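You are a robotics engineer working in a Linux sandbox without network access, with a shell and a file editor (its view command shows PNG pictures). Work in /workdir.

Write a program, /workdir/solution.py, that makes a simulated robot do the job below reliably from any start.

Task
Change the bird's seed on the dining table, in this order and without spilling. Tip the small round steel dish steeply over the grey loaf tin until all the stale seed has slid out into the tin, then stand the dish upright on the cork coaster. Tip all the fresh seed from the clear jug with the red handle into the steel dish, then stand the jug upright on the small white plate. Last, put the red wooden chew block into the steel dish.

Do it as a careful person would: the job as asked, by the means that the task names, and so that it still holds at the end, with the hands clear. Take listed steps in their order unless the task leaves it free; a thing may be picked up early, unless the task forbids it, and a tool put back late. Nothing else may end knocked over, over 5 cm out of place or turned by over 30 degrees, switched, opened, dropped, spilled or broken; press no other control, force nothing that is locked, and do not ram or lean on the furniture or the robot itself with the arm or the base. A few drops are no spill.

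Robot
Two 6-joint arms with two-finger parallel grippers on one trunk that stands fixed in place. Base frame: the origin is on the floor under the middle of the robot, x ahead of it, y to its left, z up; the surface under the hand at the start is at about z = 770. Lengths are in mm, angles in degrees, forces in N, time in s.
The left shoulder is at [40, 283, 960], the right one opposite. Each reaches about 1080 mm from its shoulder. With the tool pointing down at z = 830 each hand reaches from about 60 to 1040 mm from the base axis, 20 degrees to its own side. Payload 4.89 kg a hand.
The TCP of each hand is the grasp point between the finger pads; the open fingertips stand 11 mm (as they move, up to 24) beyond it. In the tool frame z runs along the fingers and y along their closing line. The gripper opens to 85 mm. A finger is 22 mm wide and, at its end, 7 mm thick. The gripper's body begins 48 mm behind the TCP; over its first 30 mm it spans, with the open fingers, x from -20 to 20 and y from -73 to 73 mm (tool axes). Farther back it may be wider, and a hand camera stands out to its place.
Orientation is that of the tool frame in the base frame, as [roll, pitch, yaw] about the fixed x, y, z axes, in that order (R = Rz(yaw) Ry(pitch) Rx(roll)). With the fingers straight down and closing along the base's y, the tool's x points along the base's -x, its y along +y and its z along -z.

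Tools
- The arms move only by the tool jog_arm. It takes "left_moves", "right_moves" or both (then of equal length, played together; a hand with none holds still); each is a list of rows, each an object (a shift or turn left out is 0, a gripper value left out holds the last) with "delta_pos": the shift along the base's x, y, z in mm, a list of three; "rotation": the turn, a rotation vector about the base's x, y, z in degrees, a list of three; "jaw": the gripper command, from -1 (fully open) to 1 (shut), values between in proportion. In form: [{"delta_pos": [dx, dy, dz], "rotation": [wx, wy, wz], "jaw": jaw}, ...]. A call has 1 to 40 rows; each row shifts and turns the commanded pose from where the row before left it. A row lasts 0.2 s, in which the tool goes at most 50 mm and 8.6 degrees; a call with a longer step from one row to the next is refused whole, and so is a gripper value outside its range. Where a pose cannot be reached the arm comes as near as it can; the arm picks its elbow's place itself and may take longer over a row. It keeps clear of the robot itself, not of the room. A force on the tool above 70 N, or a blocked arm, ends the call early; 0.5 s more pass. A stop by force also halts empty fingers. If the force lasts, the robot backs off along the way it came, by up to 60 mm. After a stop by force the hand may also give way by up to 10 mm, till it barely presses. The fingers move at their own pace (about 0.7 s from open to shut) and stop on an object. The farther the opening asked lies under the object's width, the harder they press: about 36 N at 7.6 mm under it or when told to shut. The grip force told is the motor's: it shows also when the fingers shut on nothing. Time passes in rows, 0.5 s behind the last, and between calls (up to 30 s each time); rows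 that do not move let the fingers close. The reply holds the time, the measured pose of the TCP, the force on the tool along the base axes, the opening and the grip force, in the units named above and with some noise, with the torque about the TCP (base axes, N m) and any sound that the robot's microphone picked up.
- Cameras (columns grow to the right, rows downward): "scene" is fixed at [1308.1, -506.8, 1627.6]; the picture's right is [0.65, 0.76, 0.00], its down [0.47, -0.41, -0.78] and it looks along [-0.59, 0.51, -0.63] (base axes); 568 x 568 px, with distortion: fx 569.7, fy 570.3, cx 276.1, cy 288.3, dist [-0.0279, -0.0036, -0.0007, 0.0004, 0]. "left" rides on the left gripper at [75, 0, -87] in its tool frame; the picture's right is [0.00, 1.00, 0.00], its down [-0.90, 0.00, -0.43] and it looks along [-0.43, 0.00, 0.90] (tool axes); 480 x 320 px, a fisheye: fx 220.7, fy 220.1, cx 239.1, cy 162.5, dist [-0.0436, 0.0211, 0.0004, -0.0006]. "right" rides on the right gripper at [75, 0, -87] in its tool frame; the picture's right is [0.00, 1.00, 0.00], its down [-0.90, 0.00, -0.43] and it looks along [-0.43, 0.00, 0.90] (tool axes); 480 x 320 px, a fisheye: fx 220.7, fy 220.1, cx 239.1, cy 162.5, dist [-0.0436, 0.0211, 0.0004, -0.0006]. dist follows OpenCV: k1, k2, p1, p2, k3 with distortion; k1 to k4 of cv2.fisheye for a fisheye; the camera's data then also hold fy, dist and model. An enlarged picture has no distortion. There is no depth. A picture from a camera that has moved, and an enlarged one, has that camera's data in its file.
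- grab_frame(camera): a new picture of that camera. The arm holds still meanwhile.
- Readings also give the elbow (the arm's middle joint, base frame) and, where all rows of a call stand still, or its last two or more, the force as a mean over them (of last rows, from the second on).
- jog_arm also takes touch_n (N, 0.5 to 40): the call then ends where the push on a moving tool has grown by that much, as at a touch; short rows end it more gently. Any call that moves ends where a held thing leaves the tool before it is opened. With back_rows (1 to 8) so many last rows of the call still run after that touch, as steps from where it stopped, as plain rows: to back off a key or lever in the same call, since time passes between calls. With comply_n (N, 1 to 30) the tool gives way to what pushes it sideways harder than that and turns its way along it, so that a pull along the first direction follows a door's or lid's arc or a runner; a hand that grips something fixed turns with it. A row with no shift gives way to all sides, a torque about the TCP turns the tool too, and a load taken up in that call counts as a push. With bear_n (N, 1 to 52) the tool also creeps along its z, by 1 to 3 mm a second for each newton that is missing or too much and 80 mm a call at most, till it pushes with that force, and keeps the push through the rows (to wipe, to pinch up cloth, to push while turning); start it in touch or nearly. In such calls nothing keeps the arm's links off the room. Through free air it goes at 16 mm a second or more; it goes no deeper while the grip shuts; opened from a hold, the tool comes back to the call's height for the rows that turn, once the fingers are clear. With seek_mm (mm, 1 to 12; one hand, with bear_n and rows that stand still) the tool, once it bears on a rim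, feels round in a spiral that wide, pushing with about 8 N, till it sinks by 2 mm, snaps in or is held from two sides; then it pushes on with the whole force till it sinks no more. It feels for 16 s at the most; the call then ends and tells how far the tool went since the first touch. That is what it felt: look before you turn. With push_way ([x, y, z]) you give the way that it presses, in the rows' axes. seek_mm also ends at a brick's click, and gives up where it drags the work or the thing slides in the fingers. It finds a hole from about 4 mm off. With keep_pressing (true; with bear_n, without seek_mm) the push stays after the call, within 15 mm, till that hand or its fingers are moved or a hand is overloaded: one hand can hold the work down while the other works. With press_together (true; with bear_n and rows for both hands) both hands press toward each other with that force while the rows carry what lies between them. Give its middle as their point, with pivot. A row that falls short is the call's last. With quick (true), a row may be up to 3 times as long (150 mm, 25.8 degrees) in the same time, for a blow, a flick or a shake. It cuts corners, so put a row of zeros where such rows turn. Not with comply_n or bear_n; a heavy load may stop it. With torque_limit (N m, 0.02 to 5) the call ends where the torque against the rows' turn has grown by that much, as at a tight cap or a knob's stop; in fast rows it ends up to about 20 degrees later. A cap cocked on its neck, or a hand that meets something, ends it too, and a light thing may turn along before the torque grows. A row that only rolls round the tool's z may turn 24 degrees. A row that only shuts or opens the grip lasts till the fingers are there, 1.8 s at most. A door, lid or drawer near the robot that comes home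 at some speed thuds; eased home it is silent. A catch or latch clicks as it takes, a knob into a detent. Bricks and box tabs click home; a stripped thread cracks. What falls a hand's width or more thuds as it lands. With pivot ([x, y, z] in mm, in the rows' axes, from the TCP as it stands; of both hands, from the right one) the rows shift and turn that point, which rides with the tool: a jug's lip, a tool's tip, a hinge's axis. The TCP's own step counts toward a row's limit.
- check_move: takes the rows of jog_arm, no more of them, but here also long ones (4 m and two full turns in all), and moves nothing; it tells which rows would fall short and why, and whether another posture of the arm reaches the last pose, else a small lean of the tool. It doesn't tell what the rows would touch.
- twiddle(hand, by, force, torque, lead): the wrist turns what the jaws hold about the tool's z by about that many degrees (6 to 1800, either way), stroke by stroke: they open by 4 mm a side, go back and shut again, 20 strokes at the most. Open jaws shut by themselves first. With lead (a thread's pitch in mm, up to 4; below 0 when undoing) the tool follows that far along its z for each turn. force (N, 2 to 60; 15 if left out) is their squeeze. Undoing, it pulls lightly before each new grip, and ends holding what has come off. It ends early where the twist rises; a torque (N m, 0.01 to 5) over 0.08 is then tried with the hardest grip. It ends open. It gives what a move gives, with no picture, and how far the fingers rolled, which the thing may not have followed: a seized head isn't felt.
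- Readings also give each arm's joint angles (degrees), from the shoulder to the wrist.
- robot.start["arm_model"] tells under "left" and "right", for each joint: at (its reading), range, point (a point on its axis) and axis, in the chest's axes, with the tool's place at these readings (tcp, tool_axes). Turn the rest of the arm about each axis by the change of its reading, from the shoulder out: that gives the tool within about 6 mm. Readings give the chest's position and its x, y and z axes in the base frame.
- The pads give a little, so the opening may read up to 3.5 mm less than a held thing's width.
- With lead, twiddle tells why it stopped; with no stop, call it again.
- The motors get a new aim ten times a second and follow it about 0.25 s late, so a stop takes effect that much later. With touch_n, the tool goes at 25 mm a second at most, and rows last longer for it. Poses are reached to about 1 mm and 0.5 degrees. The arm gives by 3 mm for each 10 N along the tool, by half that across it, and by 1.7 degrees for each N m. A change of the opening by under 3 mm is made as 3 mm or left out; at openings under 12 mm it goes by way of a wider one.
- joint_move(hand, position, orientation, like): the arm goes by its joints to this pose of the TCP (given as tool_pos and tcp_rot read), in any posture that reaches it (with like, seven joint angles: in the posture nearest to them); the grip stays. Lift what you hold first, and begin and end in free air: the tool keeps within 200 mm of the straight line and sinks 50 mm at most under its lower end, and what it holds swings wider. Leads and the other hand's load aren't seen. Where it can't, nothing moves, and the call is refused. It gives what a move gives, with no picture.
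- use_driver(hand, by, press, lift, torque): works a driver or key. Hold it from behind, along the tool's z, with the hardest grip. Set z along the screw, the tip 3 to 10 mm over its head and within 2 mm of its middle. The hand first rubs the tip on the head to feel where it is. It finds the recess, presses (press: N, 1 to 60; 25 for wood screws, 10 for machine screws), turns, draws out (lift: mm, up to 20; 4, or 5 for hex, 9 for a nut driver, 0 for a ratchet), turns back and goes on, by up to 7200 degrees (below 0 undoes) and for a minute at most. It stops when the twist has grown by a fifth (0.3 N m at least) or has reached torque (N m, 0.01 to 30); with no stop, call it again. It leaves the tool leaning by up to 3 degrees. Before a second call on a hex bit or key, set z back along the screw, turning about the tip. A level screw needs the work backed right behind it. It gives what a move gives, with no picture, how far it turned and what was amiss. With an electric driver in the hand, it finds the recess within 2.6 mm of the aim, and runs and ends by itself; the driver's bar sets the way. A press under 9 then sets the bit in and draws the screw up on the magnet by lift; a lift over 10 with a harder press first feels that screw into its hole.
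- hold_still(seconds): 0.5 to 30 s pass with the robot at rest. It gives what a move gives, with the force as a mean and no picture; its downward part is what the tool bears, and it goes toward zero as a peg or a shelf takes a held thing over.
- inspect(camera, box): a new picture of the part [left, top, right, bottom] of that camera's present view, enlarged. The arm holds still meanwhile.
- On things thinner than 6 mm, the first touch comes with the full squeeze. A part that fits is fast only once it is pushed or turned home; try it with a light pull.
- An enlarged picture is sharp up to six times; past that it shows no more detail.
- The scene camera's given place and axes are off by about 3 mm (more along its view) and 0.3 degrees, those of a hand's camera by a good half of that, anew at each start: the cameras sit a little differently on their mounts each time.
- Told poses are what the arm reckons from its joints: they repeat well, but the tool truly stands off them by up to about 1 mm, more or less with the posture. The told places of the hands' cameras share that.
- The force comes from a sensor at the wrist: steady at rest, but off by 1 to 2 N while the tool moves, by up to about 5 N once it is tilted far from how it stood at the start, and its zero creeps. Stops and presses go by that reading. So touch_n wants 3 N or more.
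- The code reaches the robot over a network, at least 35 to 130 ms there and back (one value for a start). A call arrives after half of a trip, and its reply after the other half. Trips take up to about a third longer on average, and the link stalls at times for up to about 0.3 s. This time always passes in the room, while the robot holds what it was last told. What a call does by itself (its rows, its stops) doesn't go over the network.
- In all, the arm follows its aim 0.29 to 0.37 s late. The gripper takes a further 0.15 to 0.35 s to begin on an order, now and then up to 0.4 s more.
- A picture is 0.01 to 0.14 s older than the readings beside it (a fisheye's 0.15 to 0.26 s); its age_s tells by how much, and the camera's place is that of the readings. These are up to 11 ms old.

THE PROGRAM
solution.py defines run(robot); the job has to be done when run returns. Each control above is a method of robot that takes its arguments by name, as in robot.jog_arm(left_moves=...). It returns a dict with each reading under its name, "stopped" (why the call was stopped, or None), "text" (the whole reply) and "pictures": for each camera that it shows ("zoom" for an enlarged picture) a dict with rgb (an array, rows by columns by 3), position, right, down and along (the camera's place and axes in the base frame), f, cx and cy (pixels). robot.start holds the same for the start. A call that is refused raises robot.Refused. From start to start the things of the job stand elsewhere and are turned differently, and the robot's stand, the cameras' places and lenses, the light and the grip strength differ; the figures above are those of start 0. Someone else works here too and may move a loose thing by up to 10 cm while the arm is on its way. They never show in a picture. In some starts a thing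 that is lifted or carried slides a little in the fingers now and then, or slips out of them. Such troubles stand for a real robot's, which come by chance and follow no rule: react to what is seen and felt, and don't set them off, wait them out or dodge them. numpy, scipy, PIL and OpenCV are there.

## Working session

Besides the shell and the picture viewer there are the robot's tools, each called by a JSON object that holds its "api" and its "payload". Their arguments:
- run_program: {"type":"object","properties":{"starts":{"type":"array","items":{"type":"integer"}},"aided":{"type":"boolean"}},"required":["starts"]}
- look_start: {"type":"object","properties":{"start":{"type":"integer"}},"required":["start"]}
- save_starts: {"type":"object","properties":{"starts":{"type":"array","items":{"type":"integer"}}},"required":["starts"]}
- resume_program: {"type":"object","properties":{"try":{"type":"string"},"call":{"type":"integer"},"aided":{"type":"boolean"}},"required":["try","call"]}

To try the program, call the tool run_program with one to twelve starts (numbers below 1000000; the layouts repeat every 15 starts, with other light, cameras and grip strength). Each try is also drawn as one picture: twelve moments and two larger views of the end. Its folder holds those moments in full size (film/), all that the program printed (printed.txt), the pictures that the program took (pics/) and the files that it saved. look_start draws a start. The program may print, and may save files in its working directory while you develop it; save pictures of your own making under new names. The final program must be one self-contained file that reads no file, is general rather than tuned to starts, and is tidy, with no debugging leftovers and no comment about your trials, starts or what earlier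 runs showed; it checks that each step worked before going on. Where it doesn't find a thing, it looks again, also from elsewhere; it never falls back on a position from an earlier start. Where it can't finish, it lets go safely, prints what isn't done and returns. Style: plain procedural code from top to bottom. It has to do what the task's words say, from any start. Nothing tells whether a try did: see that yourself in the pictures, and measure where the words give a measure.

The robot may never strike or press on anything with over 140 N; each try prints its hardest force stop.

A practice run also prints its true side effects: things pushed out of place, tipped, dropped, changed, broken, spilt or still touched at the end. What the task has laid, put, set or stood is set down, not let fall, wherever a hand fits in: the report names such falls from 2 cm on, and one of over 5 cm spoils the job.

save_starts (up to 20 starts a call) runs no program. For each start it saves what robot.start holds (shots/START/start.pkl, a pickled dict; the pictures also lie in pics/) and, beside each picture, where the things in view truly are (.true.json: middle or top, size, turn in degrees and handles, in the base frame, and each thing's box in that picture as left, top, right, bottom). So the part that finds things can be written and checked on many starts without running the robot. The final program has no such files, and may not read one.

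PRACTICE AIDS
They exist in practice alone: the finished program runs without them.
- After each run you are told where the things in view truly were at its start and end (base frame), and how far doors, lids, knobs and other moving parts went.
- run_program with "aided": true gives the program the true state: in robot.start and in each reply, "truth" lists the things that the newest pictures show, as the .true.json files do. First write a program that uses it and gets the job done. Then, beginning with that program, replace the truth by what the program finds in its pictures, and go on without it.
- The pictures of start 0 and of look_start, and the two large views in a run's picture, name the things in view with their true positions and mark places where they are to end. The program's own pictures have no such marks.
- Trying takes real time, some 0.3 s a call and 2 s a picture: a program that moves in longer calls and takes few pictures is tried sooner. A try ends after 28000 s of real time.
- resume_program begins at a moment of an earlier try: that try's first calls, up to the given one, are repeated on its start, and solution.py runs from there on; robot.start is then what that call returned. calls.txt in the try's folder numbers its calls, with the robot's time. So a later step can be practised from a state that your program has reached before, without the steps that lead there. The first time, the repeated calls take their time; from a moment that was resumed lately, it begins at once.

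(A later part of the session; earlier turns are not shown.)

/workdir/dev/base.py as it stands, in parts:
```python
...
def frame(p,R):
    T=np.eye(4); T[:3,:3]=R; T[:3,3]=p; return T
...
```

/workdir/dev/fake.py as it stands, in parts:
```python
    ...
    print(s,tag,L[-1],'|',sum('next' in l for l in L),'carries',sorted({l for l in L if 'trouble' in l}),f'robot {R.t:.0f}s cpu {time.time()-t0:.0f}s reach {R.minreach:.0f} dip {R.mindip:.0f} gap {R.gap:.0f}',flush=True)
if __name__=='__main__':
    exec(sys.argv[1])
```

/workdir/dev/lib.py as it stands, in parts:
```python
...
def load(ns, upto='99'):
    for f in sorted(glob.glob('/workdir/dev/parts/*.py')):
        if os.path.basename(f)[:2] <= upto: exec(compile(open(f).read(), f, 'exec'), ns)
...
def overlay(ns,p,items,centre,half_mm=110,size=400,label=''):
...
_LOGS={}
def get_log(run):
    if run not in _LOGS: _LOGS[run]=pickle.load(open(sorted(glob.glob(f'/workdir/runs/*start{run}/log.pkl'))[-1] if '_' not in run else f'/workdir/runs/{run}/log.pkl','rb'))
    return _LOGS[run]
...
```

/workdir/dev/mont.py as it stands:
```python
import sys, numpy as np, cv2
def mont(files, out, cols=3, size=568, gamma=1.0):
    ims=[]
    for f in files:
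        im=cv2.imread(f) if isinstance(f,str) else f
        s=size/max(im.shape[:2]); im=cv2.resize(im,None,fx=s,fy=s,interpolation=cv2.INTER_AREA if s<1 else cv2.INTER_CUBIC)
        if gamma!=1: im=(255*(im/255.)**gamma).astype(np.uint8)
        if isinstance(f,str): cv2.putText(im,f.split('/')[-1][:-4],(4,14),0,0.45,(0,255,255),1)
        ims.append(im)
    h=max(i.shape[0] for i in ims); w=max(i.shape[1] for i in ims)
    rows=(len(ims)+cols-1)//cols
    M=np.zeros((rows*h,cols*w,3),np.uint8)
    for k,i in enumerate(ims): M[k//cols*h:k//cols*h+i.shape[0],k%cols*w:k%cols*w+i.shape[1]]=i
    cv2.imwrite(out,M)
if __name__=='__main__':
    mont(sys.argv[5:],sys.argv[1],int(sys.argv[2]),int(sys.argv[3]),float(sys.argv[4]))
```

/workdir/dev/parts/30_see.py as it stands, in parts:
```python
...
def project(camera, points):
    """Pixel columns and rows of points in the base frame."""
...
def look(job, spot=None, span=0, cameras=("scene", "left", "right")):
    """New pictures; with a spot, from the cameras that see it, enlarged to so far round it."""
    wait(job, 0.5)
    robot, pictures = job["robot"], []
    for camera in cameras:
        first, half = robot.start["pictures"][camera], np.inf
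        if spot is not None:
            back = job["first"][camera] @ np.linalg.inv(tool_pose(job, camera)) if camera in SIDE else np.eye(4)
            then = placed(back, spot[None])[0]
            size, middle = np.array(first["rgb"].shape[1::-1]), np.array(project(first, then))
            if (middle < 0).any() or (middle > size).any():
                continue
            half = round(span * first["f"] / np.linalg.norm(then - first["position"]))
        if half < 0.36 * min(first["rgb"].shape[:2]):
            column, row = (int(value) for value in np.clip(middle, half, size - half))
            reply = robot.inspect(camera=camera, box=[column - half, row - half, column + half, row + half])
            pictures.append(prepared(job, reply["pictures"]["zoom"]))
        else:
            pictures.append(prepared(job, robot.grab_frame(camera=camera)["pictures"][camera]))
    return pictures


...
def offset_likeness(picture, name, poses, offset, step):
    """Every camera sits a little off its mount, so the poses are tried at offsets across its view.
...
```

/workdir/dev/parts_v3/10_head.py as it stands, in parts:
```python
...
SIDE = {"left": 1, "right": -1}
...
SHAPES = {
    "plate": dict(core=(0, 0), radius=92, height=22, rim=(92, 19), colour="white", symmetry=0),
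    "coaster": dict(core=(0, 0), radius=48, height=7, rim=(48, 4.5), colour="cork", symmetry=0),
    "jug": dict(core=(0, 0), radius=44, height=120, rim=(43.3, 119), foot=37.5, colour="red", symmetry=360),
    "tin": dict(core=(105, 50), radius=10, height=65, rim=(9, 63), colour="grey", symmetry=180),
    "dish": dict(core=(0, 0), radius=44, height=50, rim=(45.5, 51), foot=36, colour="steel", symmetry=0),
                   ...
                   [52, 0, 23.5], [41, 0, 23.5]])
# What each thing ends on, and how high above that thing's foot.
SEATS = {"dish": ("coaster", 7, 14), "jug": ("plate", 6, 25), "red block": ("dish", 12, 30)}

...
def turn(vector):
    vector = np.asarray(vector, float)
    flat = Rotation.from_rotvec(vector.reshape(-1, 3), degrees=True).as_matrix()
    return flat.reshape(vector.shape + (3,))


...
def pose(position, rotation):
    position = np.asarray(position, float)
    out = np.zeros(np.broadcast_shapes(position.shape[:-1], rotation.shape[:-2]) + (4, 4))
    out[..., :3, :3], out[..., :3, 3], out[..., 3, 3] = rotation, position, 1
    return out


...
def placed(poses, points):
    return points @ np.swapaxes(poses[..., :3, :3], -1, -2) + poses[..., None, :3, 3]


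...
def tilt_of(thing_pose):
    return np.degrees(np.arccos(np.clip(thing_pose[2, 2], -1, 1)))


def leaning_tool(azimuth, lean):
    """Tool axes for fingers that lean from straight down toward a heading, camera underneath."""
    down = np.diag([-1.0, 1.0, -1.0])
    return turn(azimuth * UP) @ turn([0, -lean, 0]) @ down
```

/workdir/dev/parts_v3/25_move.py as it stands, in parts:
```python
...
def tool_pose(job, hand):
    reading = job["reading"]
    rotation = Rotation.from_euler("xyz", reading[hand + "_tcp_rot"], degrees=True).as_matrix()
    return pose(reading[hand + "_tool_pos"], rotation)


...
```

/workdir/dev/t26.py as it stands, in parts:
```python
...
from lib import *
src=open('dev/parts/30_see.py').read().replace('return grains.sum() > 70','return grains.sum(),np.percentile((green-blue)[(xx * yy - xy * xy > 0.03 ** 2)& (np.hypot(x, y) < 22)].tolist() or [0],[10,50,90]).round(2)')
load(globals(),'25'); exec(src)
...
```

View /workdir/pics/m.png

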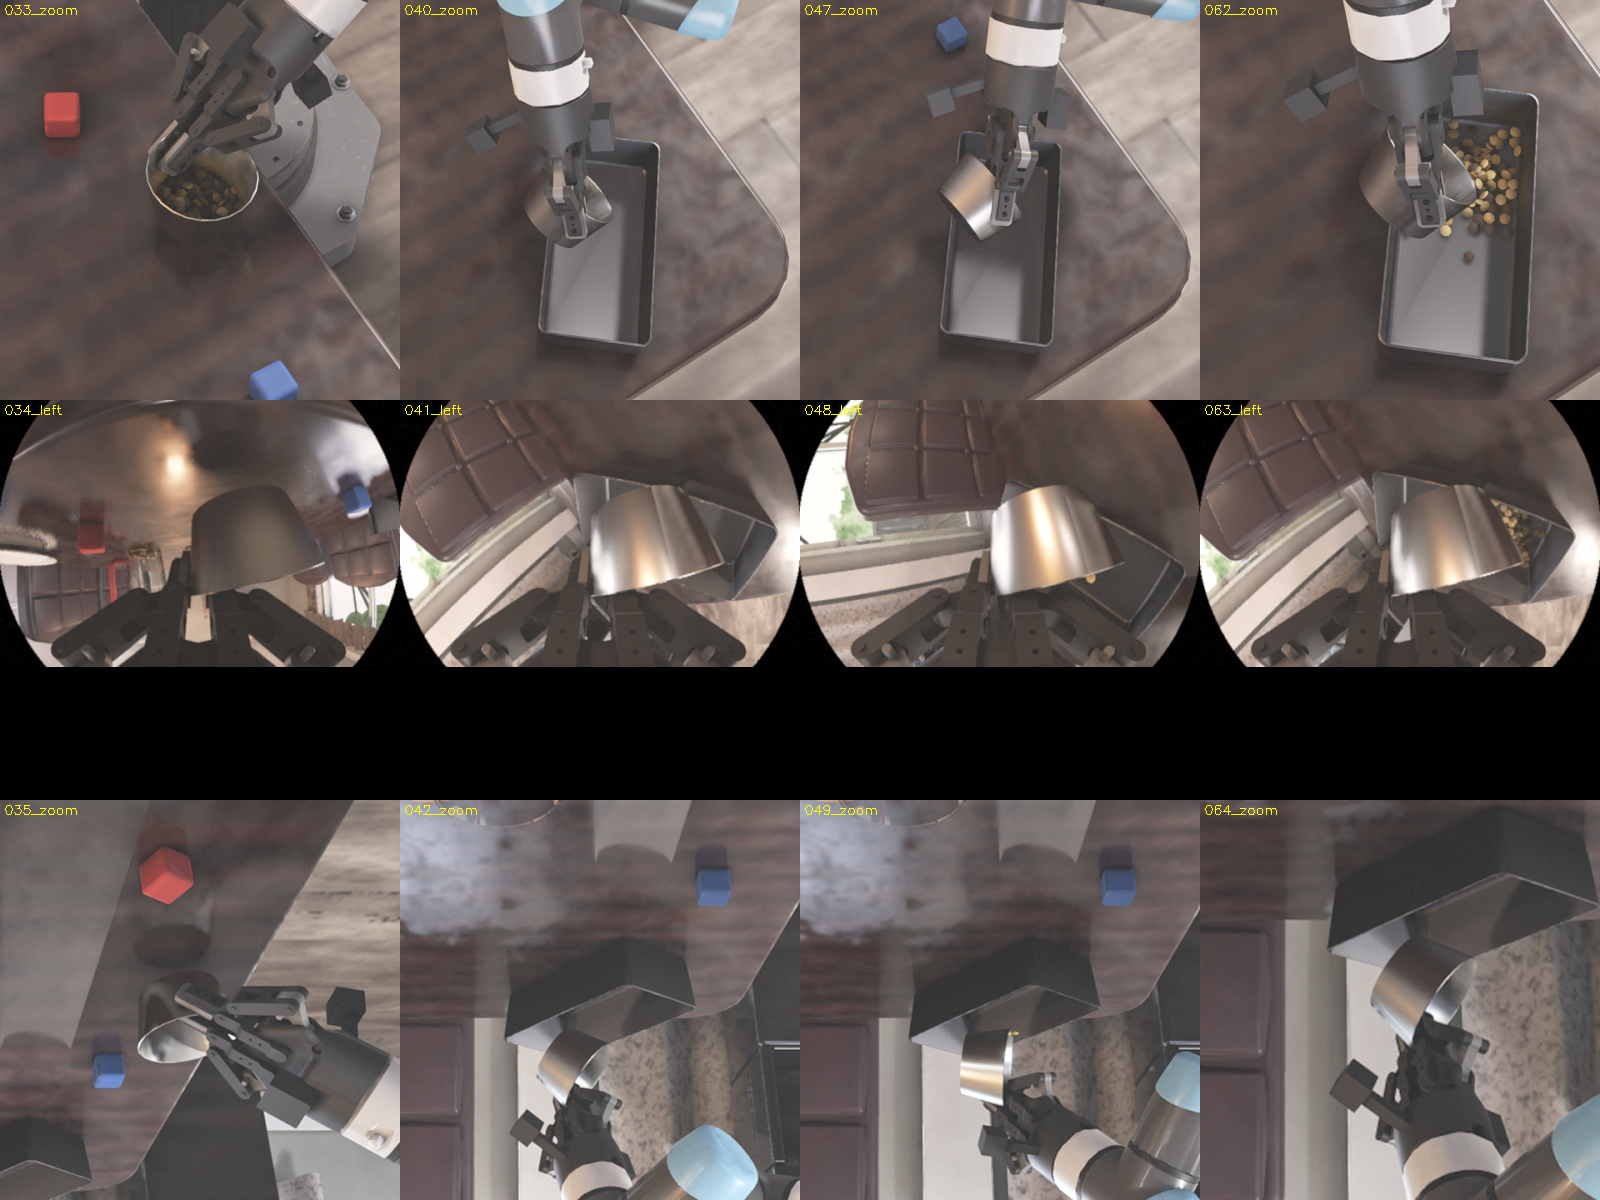

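```bash
cd /workdir && grep -n -i -E "trouble|next|held jug" runs/010_start44/printed.txt | cut -c1-170 | head -30; grep -l "left the tool" runs/*/printed.txt; python3 dev/mont.py pics/m.png 2 900 0.85 runs/020_start113/film.png runs/020_start115/film.png
```

```text
1:next: tip the dish out into the tin
9:next: tip the jug out into the dish
10:   held jug 113 off [0. 0. 0.] tilt 0 0 w 12.0
11:   held jug 116 off [-1.  1.  1.] tilt 0 0 w 12.0
12:   held jug 125 off [ 0. -1.  1.] tilt 0 0 w 12.0
14:next: tip the jug out into the dish
15:   held jug 160 off [-0.  0.  0.] tilt 0 0 w 11.6
16:   held jug 163 off [-0.  0.  0.] tilt 1 1 w 11.6
17:trouble: stopped in row 7 (left hand): the held thing left the tool; the commanded pose is now the measured one
18:trouble: the fingers do not hold the jug
20:next: tip the jug out into the dish
21:trouble: the fingers do not hold the jug
22:trouble: the fingers do not hold the jug
23:next: tip the jug out into the dish
24:trouble: the fingers do not hold the jug
25:trouble: the fingers do not hold the jug
26:next: tip the jug out into the dish
27:trouble: the fingers do not hold the jug
28:trouble: the fingers do not hold the jug
29:next: tip the jug out into the dish
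30:trouble: the fingers do not hold the jug
31:trouble: the fingers do not hold the jug
32:next: tip the jug out into the dish
33:trouble: the fingers do not hold the jug
34:trouble: the fingers do not hold the jug
35:next: tip the jug out into the dish
36:trouble: the fingers do not hold the jug
37:trouble: the fingers do not hold the jug
38:next: tip the jug out into the dish
39:trouble: the fingers do not hold the jug
runs/010_start44/printed.txt
runs/020_start117/printed.txt
```

View /workdir/pics/m.png

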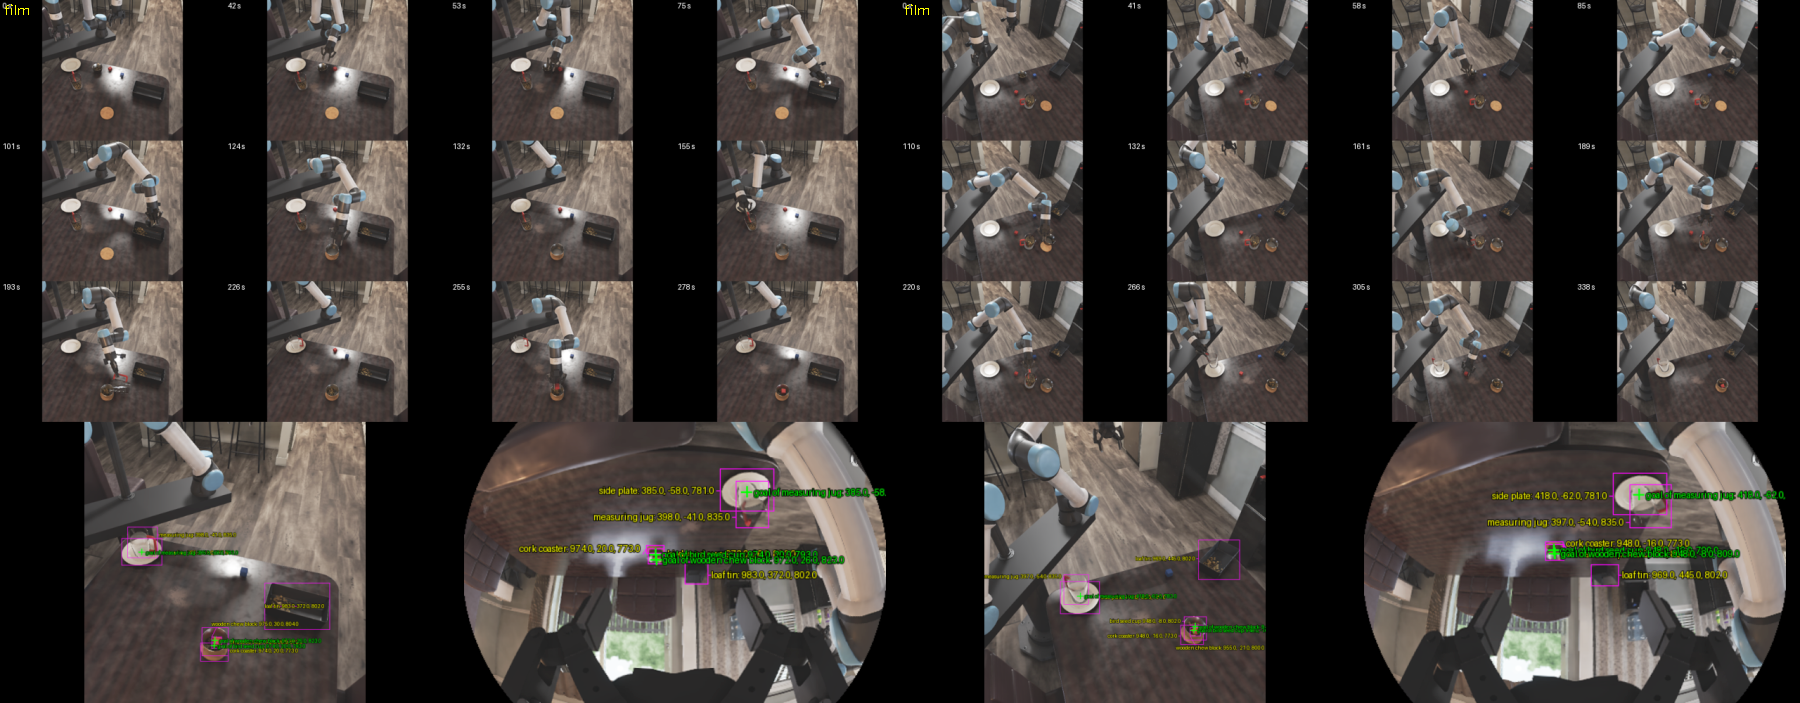

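```bash
cd /workdir && export OMP_NUM_THREADS=1 OPENBLAS_NUM_THREADS=1; python3 - <<'EOF'
p='dev/parts/30_see.py'; s=open(p).read()
old='''    """New pictures; with a spot, from the cameras that see it, enlarged to so far round it."""
'''
new='''    """New pictures; with a spot, from the cameras that see it or a held thing, enlarged round it."""
'''
assert old in s; s=s.replace(old,new)
old='''            if (middle < 0).any() or (middle > size).any():
                continue
            half = round(span * first["f"] / np.linalg.norm(then - first["position"]))
'''
new='''            if not job["held"] or job["held"][0] != camera:
                if (middle < 0).any() or (middle > size).any():
                    continue
                half = round(span * first["f"] / np.linalg.norm(then - first["position"]))
'''
assert old in s; s=s.replace(old,new)
old=s[s.index("        if spot is not None:\n"):s.index("        if half < 0.36")]
new='''        holds = job["held"] and job["held"][0] == camera
        if spot is not None and not holds:
            back = job["first"][camera] @ np.linalg.inv(tool_pose(job, camera)) if camera in SIDE else np.eye(4)
            then = placed(back, spot[None])[0]
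            size, middle = np.array(first["rgb"].shape[1::-1]), np.array(project(first, then))
            if (middle < 0).any() or (middle > size).any():
                continue
            half = round(span * first["f"] / np.linalg.norm(then - first["position"]))
'''
s=s.replace(old,new); open(p,'w').write(s)
p='dev/parts/10_head.py'; s=open(p).read()
s=s.replace('"jug": ("plate", 6, 25)','"jug": ("plate", 6, 22)')
s=s.replace("# What each thing ends on, and how high above that thing's foot.","# What each thing ends on, how high above that thing's foot, and how far from its middle at most.")
open(p,'w').write(s)
EOF
sed -n '/^def look(/,/^def ramp/p' dev/parts/30_see.py
cat > dev/check.py <<'EOF'
import sys,glob,re,json; sys.path.insert(0,'dev')
import numpy as np, cv2
from mont import mont
ims=[]
for run in sys.argv[1:]:
    d=sorted(glob.glob(f'runs/*start{run}'))[-1]
    fs=sorted(glob.glob(d+'/pics/*.png'),key=lambda f:int(f.split('/')[-1].split('_')[0])); num=[int(f.split('/')[-1].split('_')[0]) for f in fs]
    solo=[f for f,n in zip(fs,num) if n and n-1 not in num and n+1 not in num and 'zoom' not in f]
    last=[f for f in fs if 'zoom' not in f and 'scene' not in f][-3]
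    row=[]
    for f in (solo[:1]+solo[-1:]+[last]):
        im=cv2.imread(f)[10:290,100:380]; row.append(im)
    z=[f for f in fs if 'zoom' in f and np.linalg.norm(np.array(json.load(open(f[:-3]+'json'))['position'])-json.load(open(d+'/pics/000_scene.json'))['position'])<5]
    row.append(cv2.imread(z[-1])); row.append(cv2.imread([f for f in fs if 'scene' in f][-1]))
    row=[(255*(cv2.resize(i,(340,340),interpolation=cv2.INTER_CUBIC)/255.)**.75).astype(np.uint8) for i in row]
    cv2.putText(row[0],run,(4,16),0,.6,(0,255,255),2); ims+=row
mont(ims,'pics/m.png',5,340)
EOF
python3 dev/check.py 113 114 115 117
```

```text
def look(job, spot=None, span=0, cameras=("scene", "left", "right")):
    """New pictures; with a spot, from the cameras that see it or a held thing, enlarged round it."""
    wait(job, 0.5)
    robot, pictures = job["robot"], []
    for camera in cameras:
        first, half = robot.start["pictures"][camera], np.inf
        holds = job["held"] and job["held"][0] == camera
        if spot is not None and not holds:
            back = job["first"][camera] @ np.linalg.inv(tool_pose(job, camera)) if camera in SIDE else np.eye(4)
            then = placed(back, spot[None])[0]
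            size, middle = np.array(first["rgb"].shape[1::-1]), np.array(project(first, then))
            if (middle < 0).any() or (middle > size).any():
                continue
            half = round(span * first["f"] / np.linalg.norm(then - first["position"]))
        if half < 0.36 * min(first["rgb"].shape[:2]):
            column, row = (int(value) for value in np.clip(middle, half, size - half))
            reply = robot.inspect(camera=camera, box=[column - half, row - half, column + half, row + half])
            pictures.append(prepared(job, reply["pictures"]["zoom"]))
        else:
            pictures.append(prepared(job, robot.grab_frame(camera=camera)["pictures"][camera]))
    return pictures


def ramp(values, zero, one):
```

View /workdir/pics/m.png

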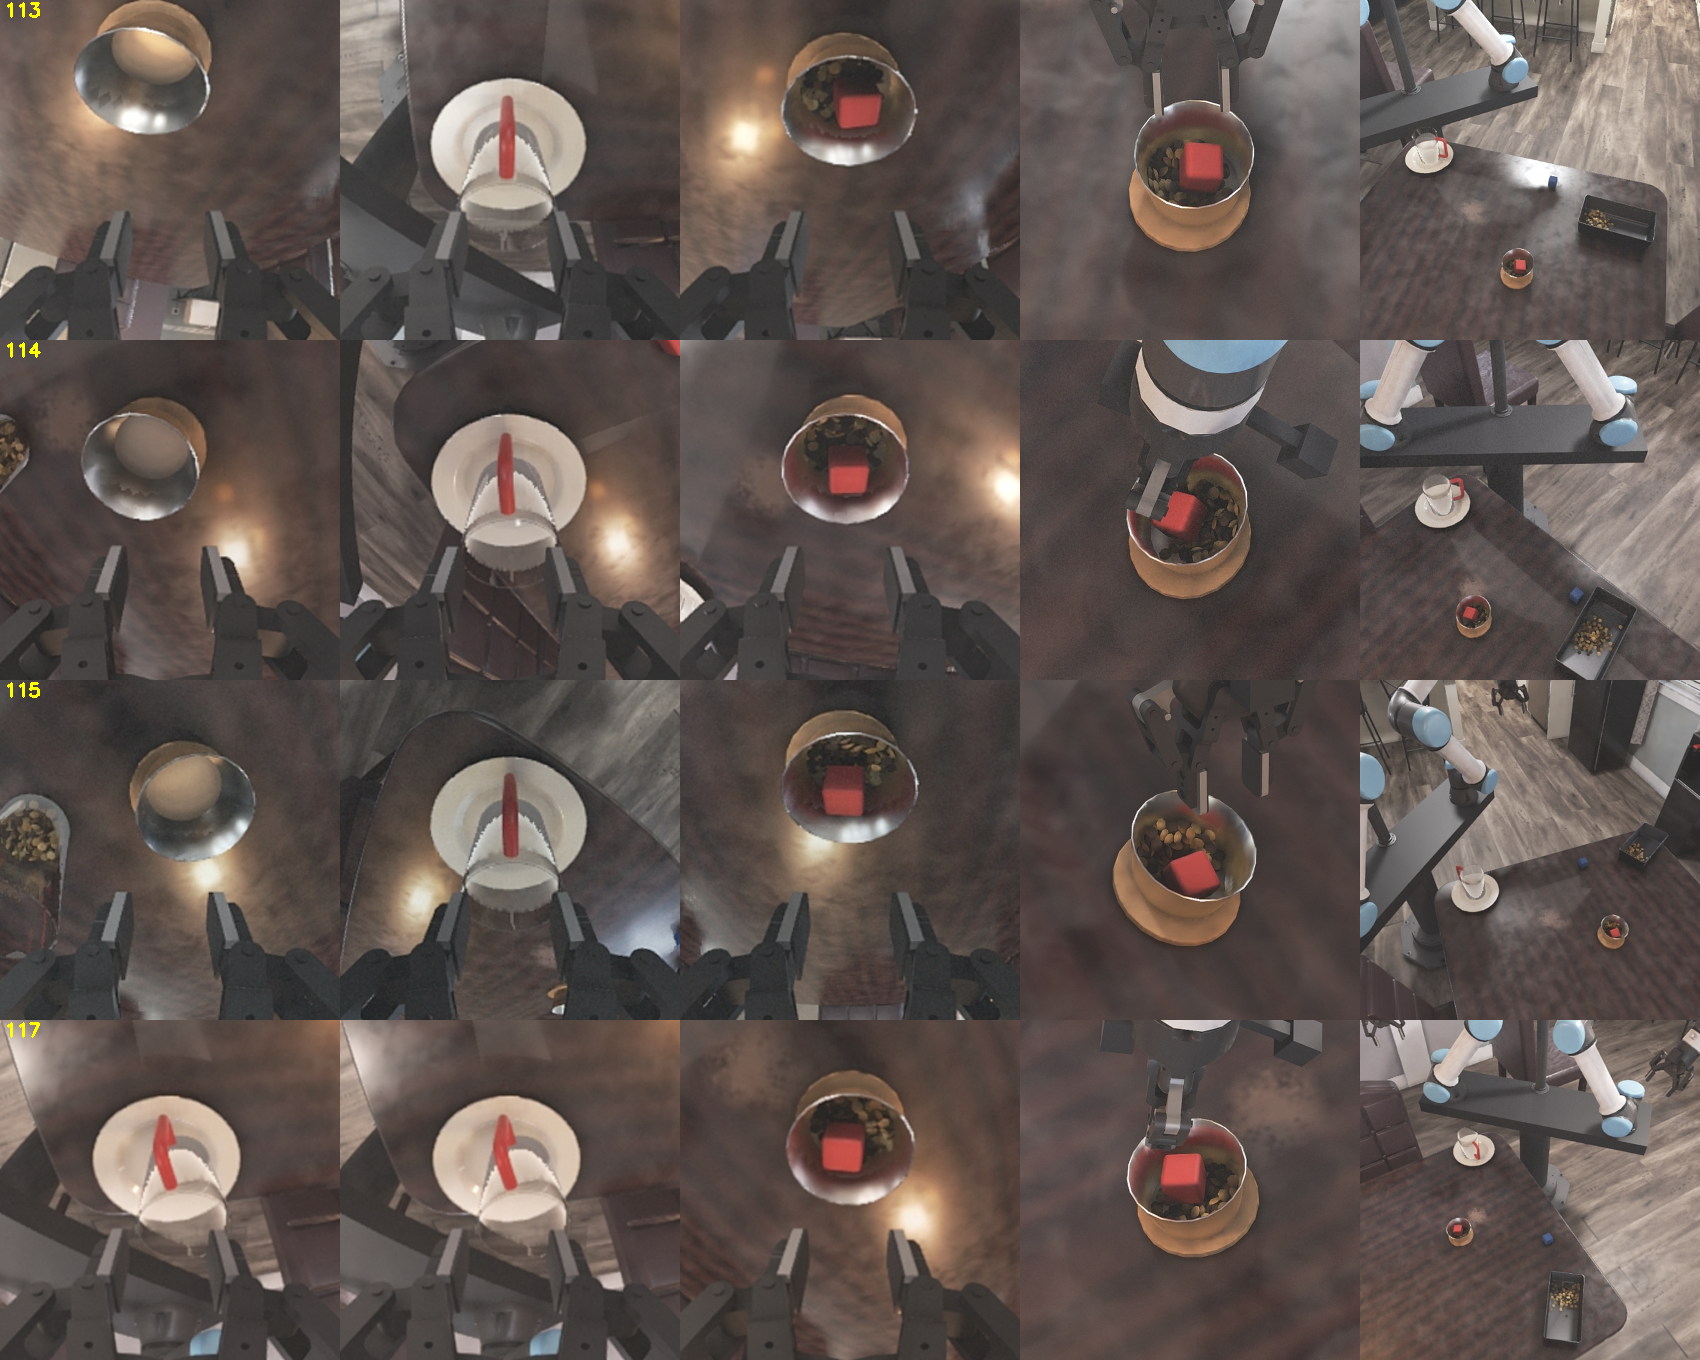

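```bash
cd /workdir && ls runs/020_start114/pics | grep png | grep -E "left" | tr '\n' ' '; python3 - <<'EOF'
import sys; sys.path.insert(0,'dev')
from mont import mont
import cv2,numpy as np,glob
ims=[]
def add(f):
    im=cv2.imread(f); im=im[0:300,110:370] if 'left' in f else im; im=cv2.resize(im,(300,346) if 'left' in f else (300,300),interpolation=cv2.INTER_CUBIC); im=(255*(im/255.)**.7).astype(np.uint8); cv2.putText(im,f.split('/')[1][-3:]+' '+f.split('/')[-1][:3],(4,14),0,.5,(0,255,255),1); ims.append(im)
for n in (145,153,160,166,173,186): add(f'runs/020_start117/pics/{n}_left.png')
for n in (144,152,159,165,172,185): add(f'runs/020_start117/pics/{n}_zoom.png')
fs=sorted(glob.glob('runs/020_start114/pics/*_left.png')); fs=[f for f in fs if 95<int(f.split('/')[-1][:3])<150][:6]
for f in fs: add(f)
for f in fs: add(f.replace(f.split('/')[-1],f"{int(f.split('/')[-1][:3])-1:03d}_zoom.png"))
mont(ims,'pics/m.png',6,330)
EOF
```

```text
000_left.png 006_left.png 013_left.png 019_left.png 025_left.png 034_left.png 041_left.png 048_left.png 063_left.png 070_left.png 081_left.png 084_left.png 089_left.png 096_left.png 101_left.png 107_left.png 116_left.png 123_left.png 129_left.png 142_left.png 149_left.png 159_left.png 162_left.png 167_left.png 173_left.png 179_left.png 185_left.png 191_left.png 197_left.png 202_left.png 210_left.png 217_left.png 227_left.png 232_left.png 
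```

View /workdir/pics/m.png

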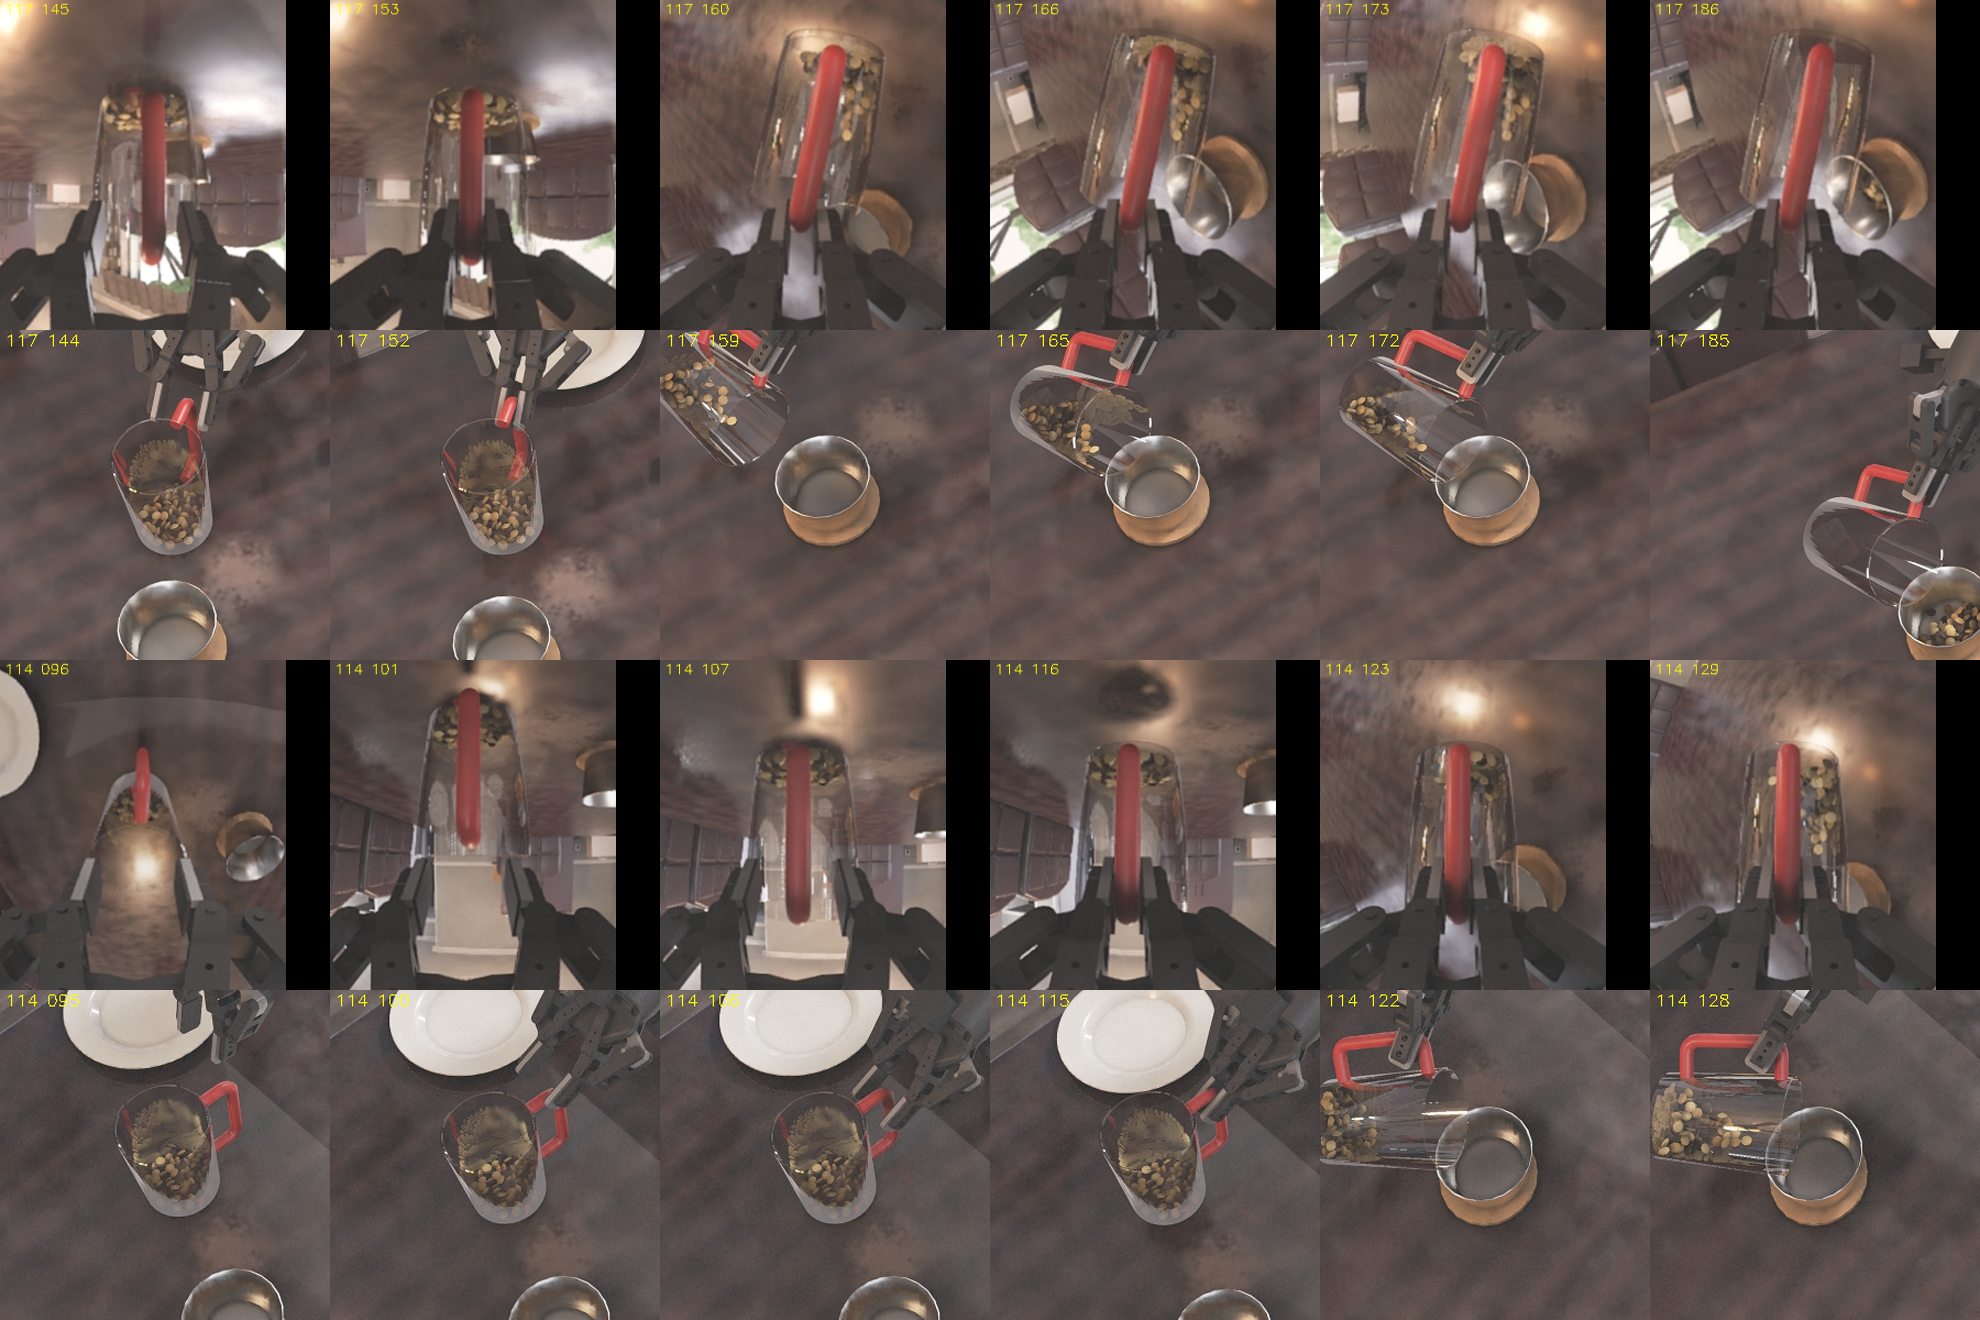

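```bash
cd /workdir && export OMP_NUM_THREADS=1 OPENBLAS_NUM_THREADS=1; cat runs/020_start117/pics/159_zoom.json; echo; cat >> dev/lib.py <<'EOF'
def load_pic(ns,f):
    np=ns['np']; p=json.load(open(f[:-3]+'json')); p={k:(np.array(v,float) if k in('position','right','down','along') else v) for k,v in p.items()}
    p['rgb']=ns['cv2'].imread(f)[:,:,::-1].copy(); return p
def cam_pose(ns,p): return ns['pose'](p['position'],ns['np'].column_stack([p['right'],p['down'],p['along']]))
def moment(ns,run,n,hand,width=11.5):
    """job stub and pictures for the look whose picture of that hand has number n"""
    np=ns['np']; d=sorted(glob.glob(f'/workdir/runs/*start{run}'))[-1]+'/pics/' if '_' not in run else f'/workdir/runs/{run}/pics/'
    C0=cam_pose(ns,load_pic(ns,d+f'000_{hand}.png')); R0=np.diag([-1.,1,-1])
    mount=ns['pose'](np.array([75.,0,-87]),R0.T@C0[:3,:3])
    own=load_pic(ns,d+f'{n:03d}_{hand}.png'); tool=cam_pose(ns,own)@np.linalg.inv(mount)
    first=n-1 if hand=='left' else n-2
    pics=[load_pic(ns,f) for k in range(first,first+3) for f in glob.glob(d+f'{k:03d}_*.png')]
    other='right' if hand=='left' else 'left'; rd={}
    for h,T in ((hand,tool),(other,ns['lookouts'](other)[0])):
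        rd[h+'_tool_pos']=T[:3,3]; rd[h+'_tcp_rot']=ns['Rotation'].from_matrix(T[:3,:3]).as_euler('xyz',degrees=True); rd[h+'_grip_width']=width if h==hand else 85
    job=dict(reading=rd,things={},errors={},held=None)
    return job,[ns['prepared'](job,p) for p in pics]
EOF
cat > dev/t36.py <<'EOF'
import sys; sys.path.insert(0,'dev')
from lib import *; from mont import mont
load(globals(),'30')
np.set_printoptions(precision=0,suppress=True,linewidth=200)
def changed(grip,ch): return grip @ pose(np.outer(ch[:,0],(0,0,-1)),turn(ch[:,1:]))
def est(job,pictures,pairs=((0,2),(1,3),(0,2),(1,3))):
    hand,name,grip=job['held']; best=np.zeros(4); tool=tool_pose(job,hand); base=None
    for pair in pairs:
        ch=np.tile(best,(121,1)); ch[:,pair]+=np.array(list(itertools.product(range(-15,16,3),repeat=2)))
        poses=tool@np.linalg.inv(changed(grip,ch))
        tot=sum(offset_likeness(p,name,poses,np.zeros(3),2.5)[0].max(0) for p in pictures)
        if base is None: base=tot[60]
        k=np.argmax(tot-0.003*np.linalg.norm(ch,axis=1)); best=ch[k]; print('  ',best,f'{tot[k]:.2f}',end='')
    print(f' base {base:.2f}')
    return changed(grip,best[None])[0]
if __name__=='__main__':
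  ims=[]
  job,pics=moment(globals(),'117',153,'left'); lean=round(np.degrees(np.arccos(-tool_pose(job,'left')[2,2]))); print(lean)
  G=pose([76,0,100],leaning_tool(180,lean))
  for n in (153,160,166,173,186):
    job,pics=moment(globals(),'117',n,'left'); job['held']=('left','jug',G); print(n,end='')
    t0=time.time(); N=est(job,pics); tool=tool_pose(job,'left'); V0,V=tool@np.linalg.inv(G),tool@np.linalg.inv(N); print('    tilt',round(tilt_of(V0)),round(tilt_of(V)),round(time.time()-t0,1))
    for p in pics: ims.append(overlay(globals(),p,[('jug',V0,(0,255,255)),('jug',V,(0,255,0))],V[:3,3]+60*V[:3,2]+20*V[:3,0],100,380,str(n)))
  mont(ims[3:],'pics/m.png',3,380)
EOF
python3 dev/t36.py
```

```text
{"position": [1410.2, 320.4, 2104.5], "right": [-0.2596, 0.9657, 0.0], "down": [0.7939, 0.2135, -0.5693], "along": [-0.5498, -0.1478, -0.8221], "f": 2576.5, "cx": 723.3, "cy": 13.8, "age_s": 0.123}
60
153   [-3.  0.  0.  0.] 0.93   [-3.  3.  0.  3.] 0.94   [-3.  3.  0.  3.] 0.94   [-3.  3.  0.  3.] 0.94 base 0.82
    tilt 0 1 0.5
160   [ -3.   0. -15.   0.] -0.03   [ -3.   6. -15. -12.] 0.31   [  3.   6. -27. -12.] 0.57   [  3.   9. -27.  -9.] 0.68 base -0.19
    tilt 75 88 0.5
166   [  3.   0. -15.   0.] 0.18   [  3.   6. -15.  -3.] 0.28   [ 15.   6. -30.  -3.] 0.64   [ 15.   9. -30.  -6.] 0.67 base -0.21
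    tilt 64 72 0.5
173   [  0.   0. -15.   0.] 0.03   [  0.   6. -15. -12.] 0.32   [ 12.   6. -27. -12.] 0.59   [ 12.   9. -27.  -6.] 0.74 base -0.20
    tilt 78 85 0.5
186   [  0.   0. -15.   0.] 0.22   [  0.   3. -15.  -3.] 0.35   [  6.   3. -27.  -3.] 0.56   [  6.   6. -27.  -6.] 0.65 base -0.19
    tilt 65 71 0.5
```

View /workdir/pics/m.png

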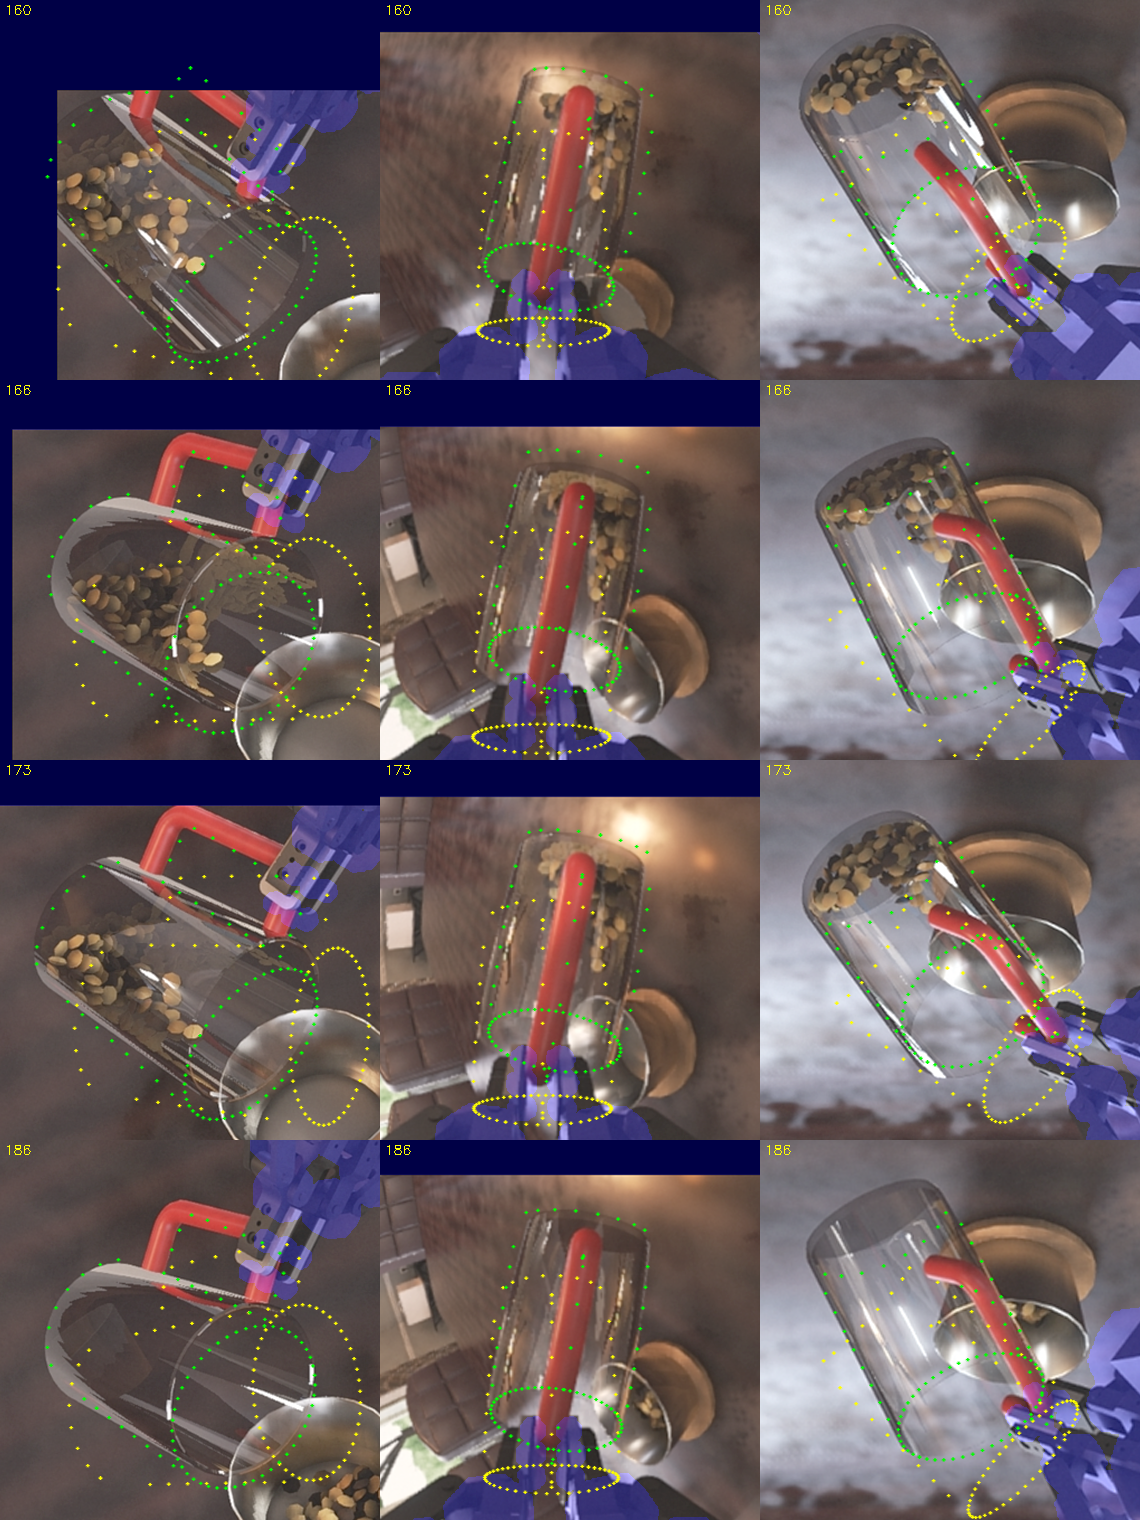

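```bash
cd /workdir && export OMP_NUM_THREADS=1 OPENBLAS_NUM_THREADS=1; cat > dev/mkbench.py <<'EOF'
import sys; sys.path.insert(0,'dev')
from lib import *
load(globals(),'30')
names={'dish':'bird seed cup','jug':'measuring jug'}; out=[]
for f in sorted(glob.glob('runs/01[149]*/log.pkl')):
    r=f.split('/')[1]; L=get_log(r); G0=None
    for i,e in enumerate(L):
        if not e['held']: G0=None; continue
        hand,n,G=e['held']
        if n not in names: continue
        if G0 is None: G0=G
        t=[t for t in e['truth'] if t['name']==names[n]]
        if not t or len(e['pics'])<3: continue
        t=t[0]; tool=tool_pose(e,hand); V=tool@np.linalg.inv(G0)
        c=placed(V,np.array([[21 if n=='jug' else 2,0,SHAPES[n]['height']/2]]))[0]
        out.append(dict(run=r,i=i,e=e,G0=G0,centre=np.array(t['centre']),tilt=t['tilt'],off=np.linalg.norm(c-t['centre']),name=n,hand=hand))
    sys.modules['lib']._LOGS.clear()
pickle.dump(out,open('/tmp/bench.pkl','wb')); print(len(out),[(b['name'][0],b['tilt'],round(b['off'])) for b in out])
EOF
python3 dev/mkbench.py
cat > dev/est.py <<'EOF'
def changed(grip, changes):
    """Grips after the thing has shifted (first three) and turned (last three) in the tool's frame."""
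    return grip @ np.linalg.inv(pose(changes[..., :3], turn(changes[..., 3:])))
def evid(job,pictures,ch,step):
    hand,name,grip=job['held']; poses=tool_pose(job,hand)@np.linalg.inv(changed(grip,ch))
    return sum(offset_likeness(p,name,poses,np.zeros(3),step)[0].max(0) for p in pictures)
def cem(job,pictures,N=250,steps=(6,5,4,3,2.5,2.5,2),spread0=(4,0.1,8,5,16,5),elite=12,pen=0.003,floor=1.0):
    rng=np.random.default_rng(0); best=np.zeros(6); cov=np.diag(np.square(spread0))
    for step in steps:
        ch=rng.multivariate_normal(best,cov,N); ch[0]=best; ch[:,1]=0
        s=evid(job,pictures,ch,step)-pen*np.linalg.norm(ch,axis=1)
        top=ch[np.argsort(-s)[:elite]]; best=top[0] if BEST else top.mean(0); cov=np.cov(top.T)+floor*np.eye(6)
    s=evid(job,pictures,np.array([best,0*best]),2.5)
    return best,s
BEST=False
EOF
cat > dev/t37.py <<'EOF'
import sys; sys.path.insert(0,'dev')
from lib import *; from mont import mont
load(globals(),'30'); exec(open('dev/est.py').read())
np.set_printoptions(precision=0,suppress=True,linewidth=200)
ims=[]; G=pose([76,0,100],leaning_tool(180,60))
for n in (153,160,166,173,186):
    job,pics=moment(globals(),'117',n,'left'); job['held']=('left','jug',G)
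    t0=time.time(); ch,s=cem(job,pics); N=changed(G,ch); tool=tool_pose(job,'left'); V0,V=tool@np.linalg.inv(G),tool@np.linalg.inv(N); print(n,ch,s.round(2).tolist(),'tilt',round(tilt_of(V0)),round(tilt_of(V)),round(time.time()-t0,1))
    for p in pics: ims.append(overlay(globals(),p,[('jug',V,(0,255,0))],V[:3,3]+60*V[:3,2]+20*V[:3,0],100,380,str(n)))
mont(ims[3:],'pics/m.png',3,380)
EOF
python3 dev/t37.py
```

```text
48 [('d', 48, 8), ('d', 0, 7), ('j', 75, 1), ('j', 4, 10), ('d', 51, 3), ('d', 2, 2), ('j', 75, 3), ('j', 1, 3), ('d', 52, 3), ('d', 3, 3), ('j', 77, 2), ('j', 3, 3), ('d', 2, 2), ('d', 52, 3), ('d', 82, 2), ('d', 52, 3), ('d', 2, 2), ('j', 0, 3), ('j', 75, 4), ('j', 90, 3), ('j', 75, 3), ('j', 0, 2), ('d', 1, 4), ('d', 50, 4), ('d', 80, 3), ('d', 50, 4), ('d', 5, 6), ('j', 0, 4), ('j', 77, 2), ('j', 92, 3), ('j', 77, 3), ('j', 4, 5), ('d', 4, 3), ('d', 53, 3), ('d', 82, 3), ('d', 52, 3), ('d', 5, 5), ('d', 2, 6), ('d', 4, 3), ('d', 50, 4), ('d', 83, 3), ('d', 52, 3), ('d', 3, 5), ('j', 0, 3), ('j', 75, 4), ('j', 89, 4), ('j', 75, 4), ('j', 0, 3)]
153 [-4.  0. -4. -0.  2.  0.] [0.98, 0.82] tilt 0 2 1.8
160 [14.  0.  5. -7. 21.  9.] [1.01, -0.19] tilt 75 83 1.8
166 [12.  0.  3. -9. 21.  9.] [0.96, -0.24] tilt 64 64 1.8
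173 [13.  0.  5. -6. 22.  8.] [0.96, -0.22] tilt 78 81 1.8
186 [11.  0.  4. -6. 21.  9.] [0.91, -0.23] tilt 65 65 1.8
```

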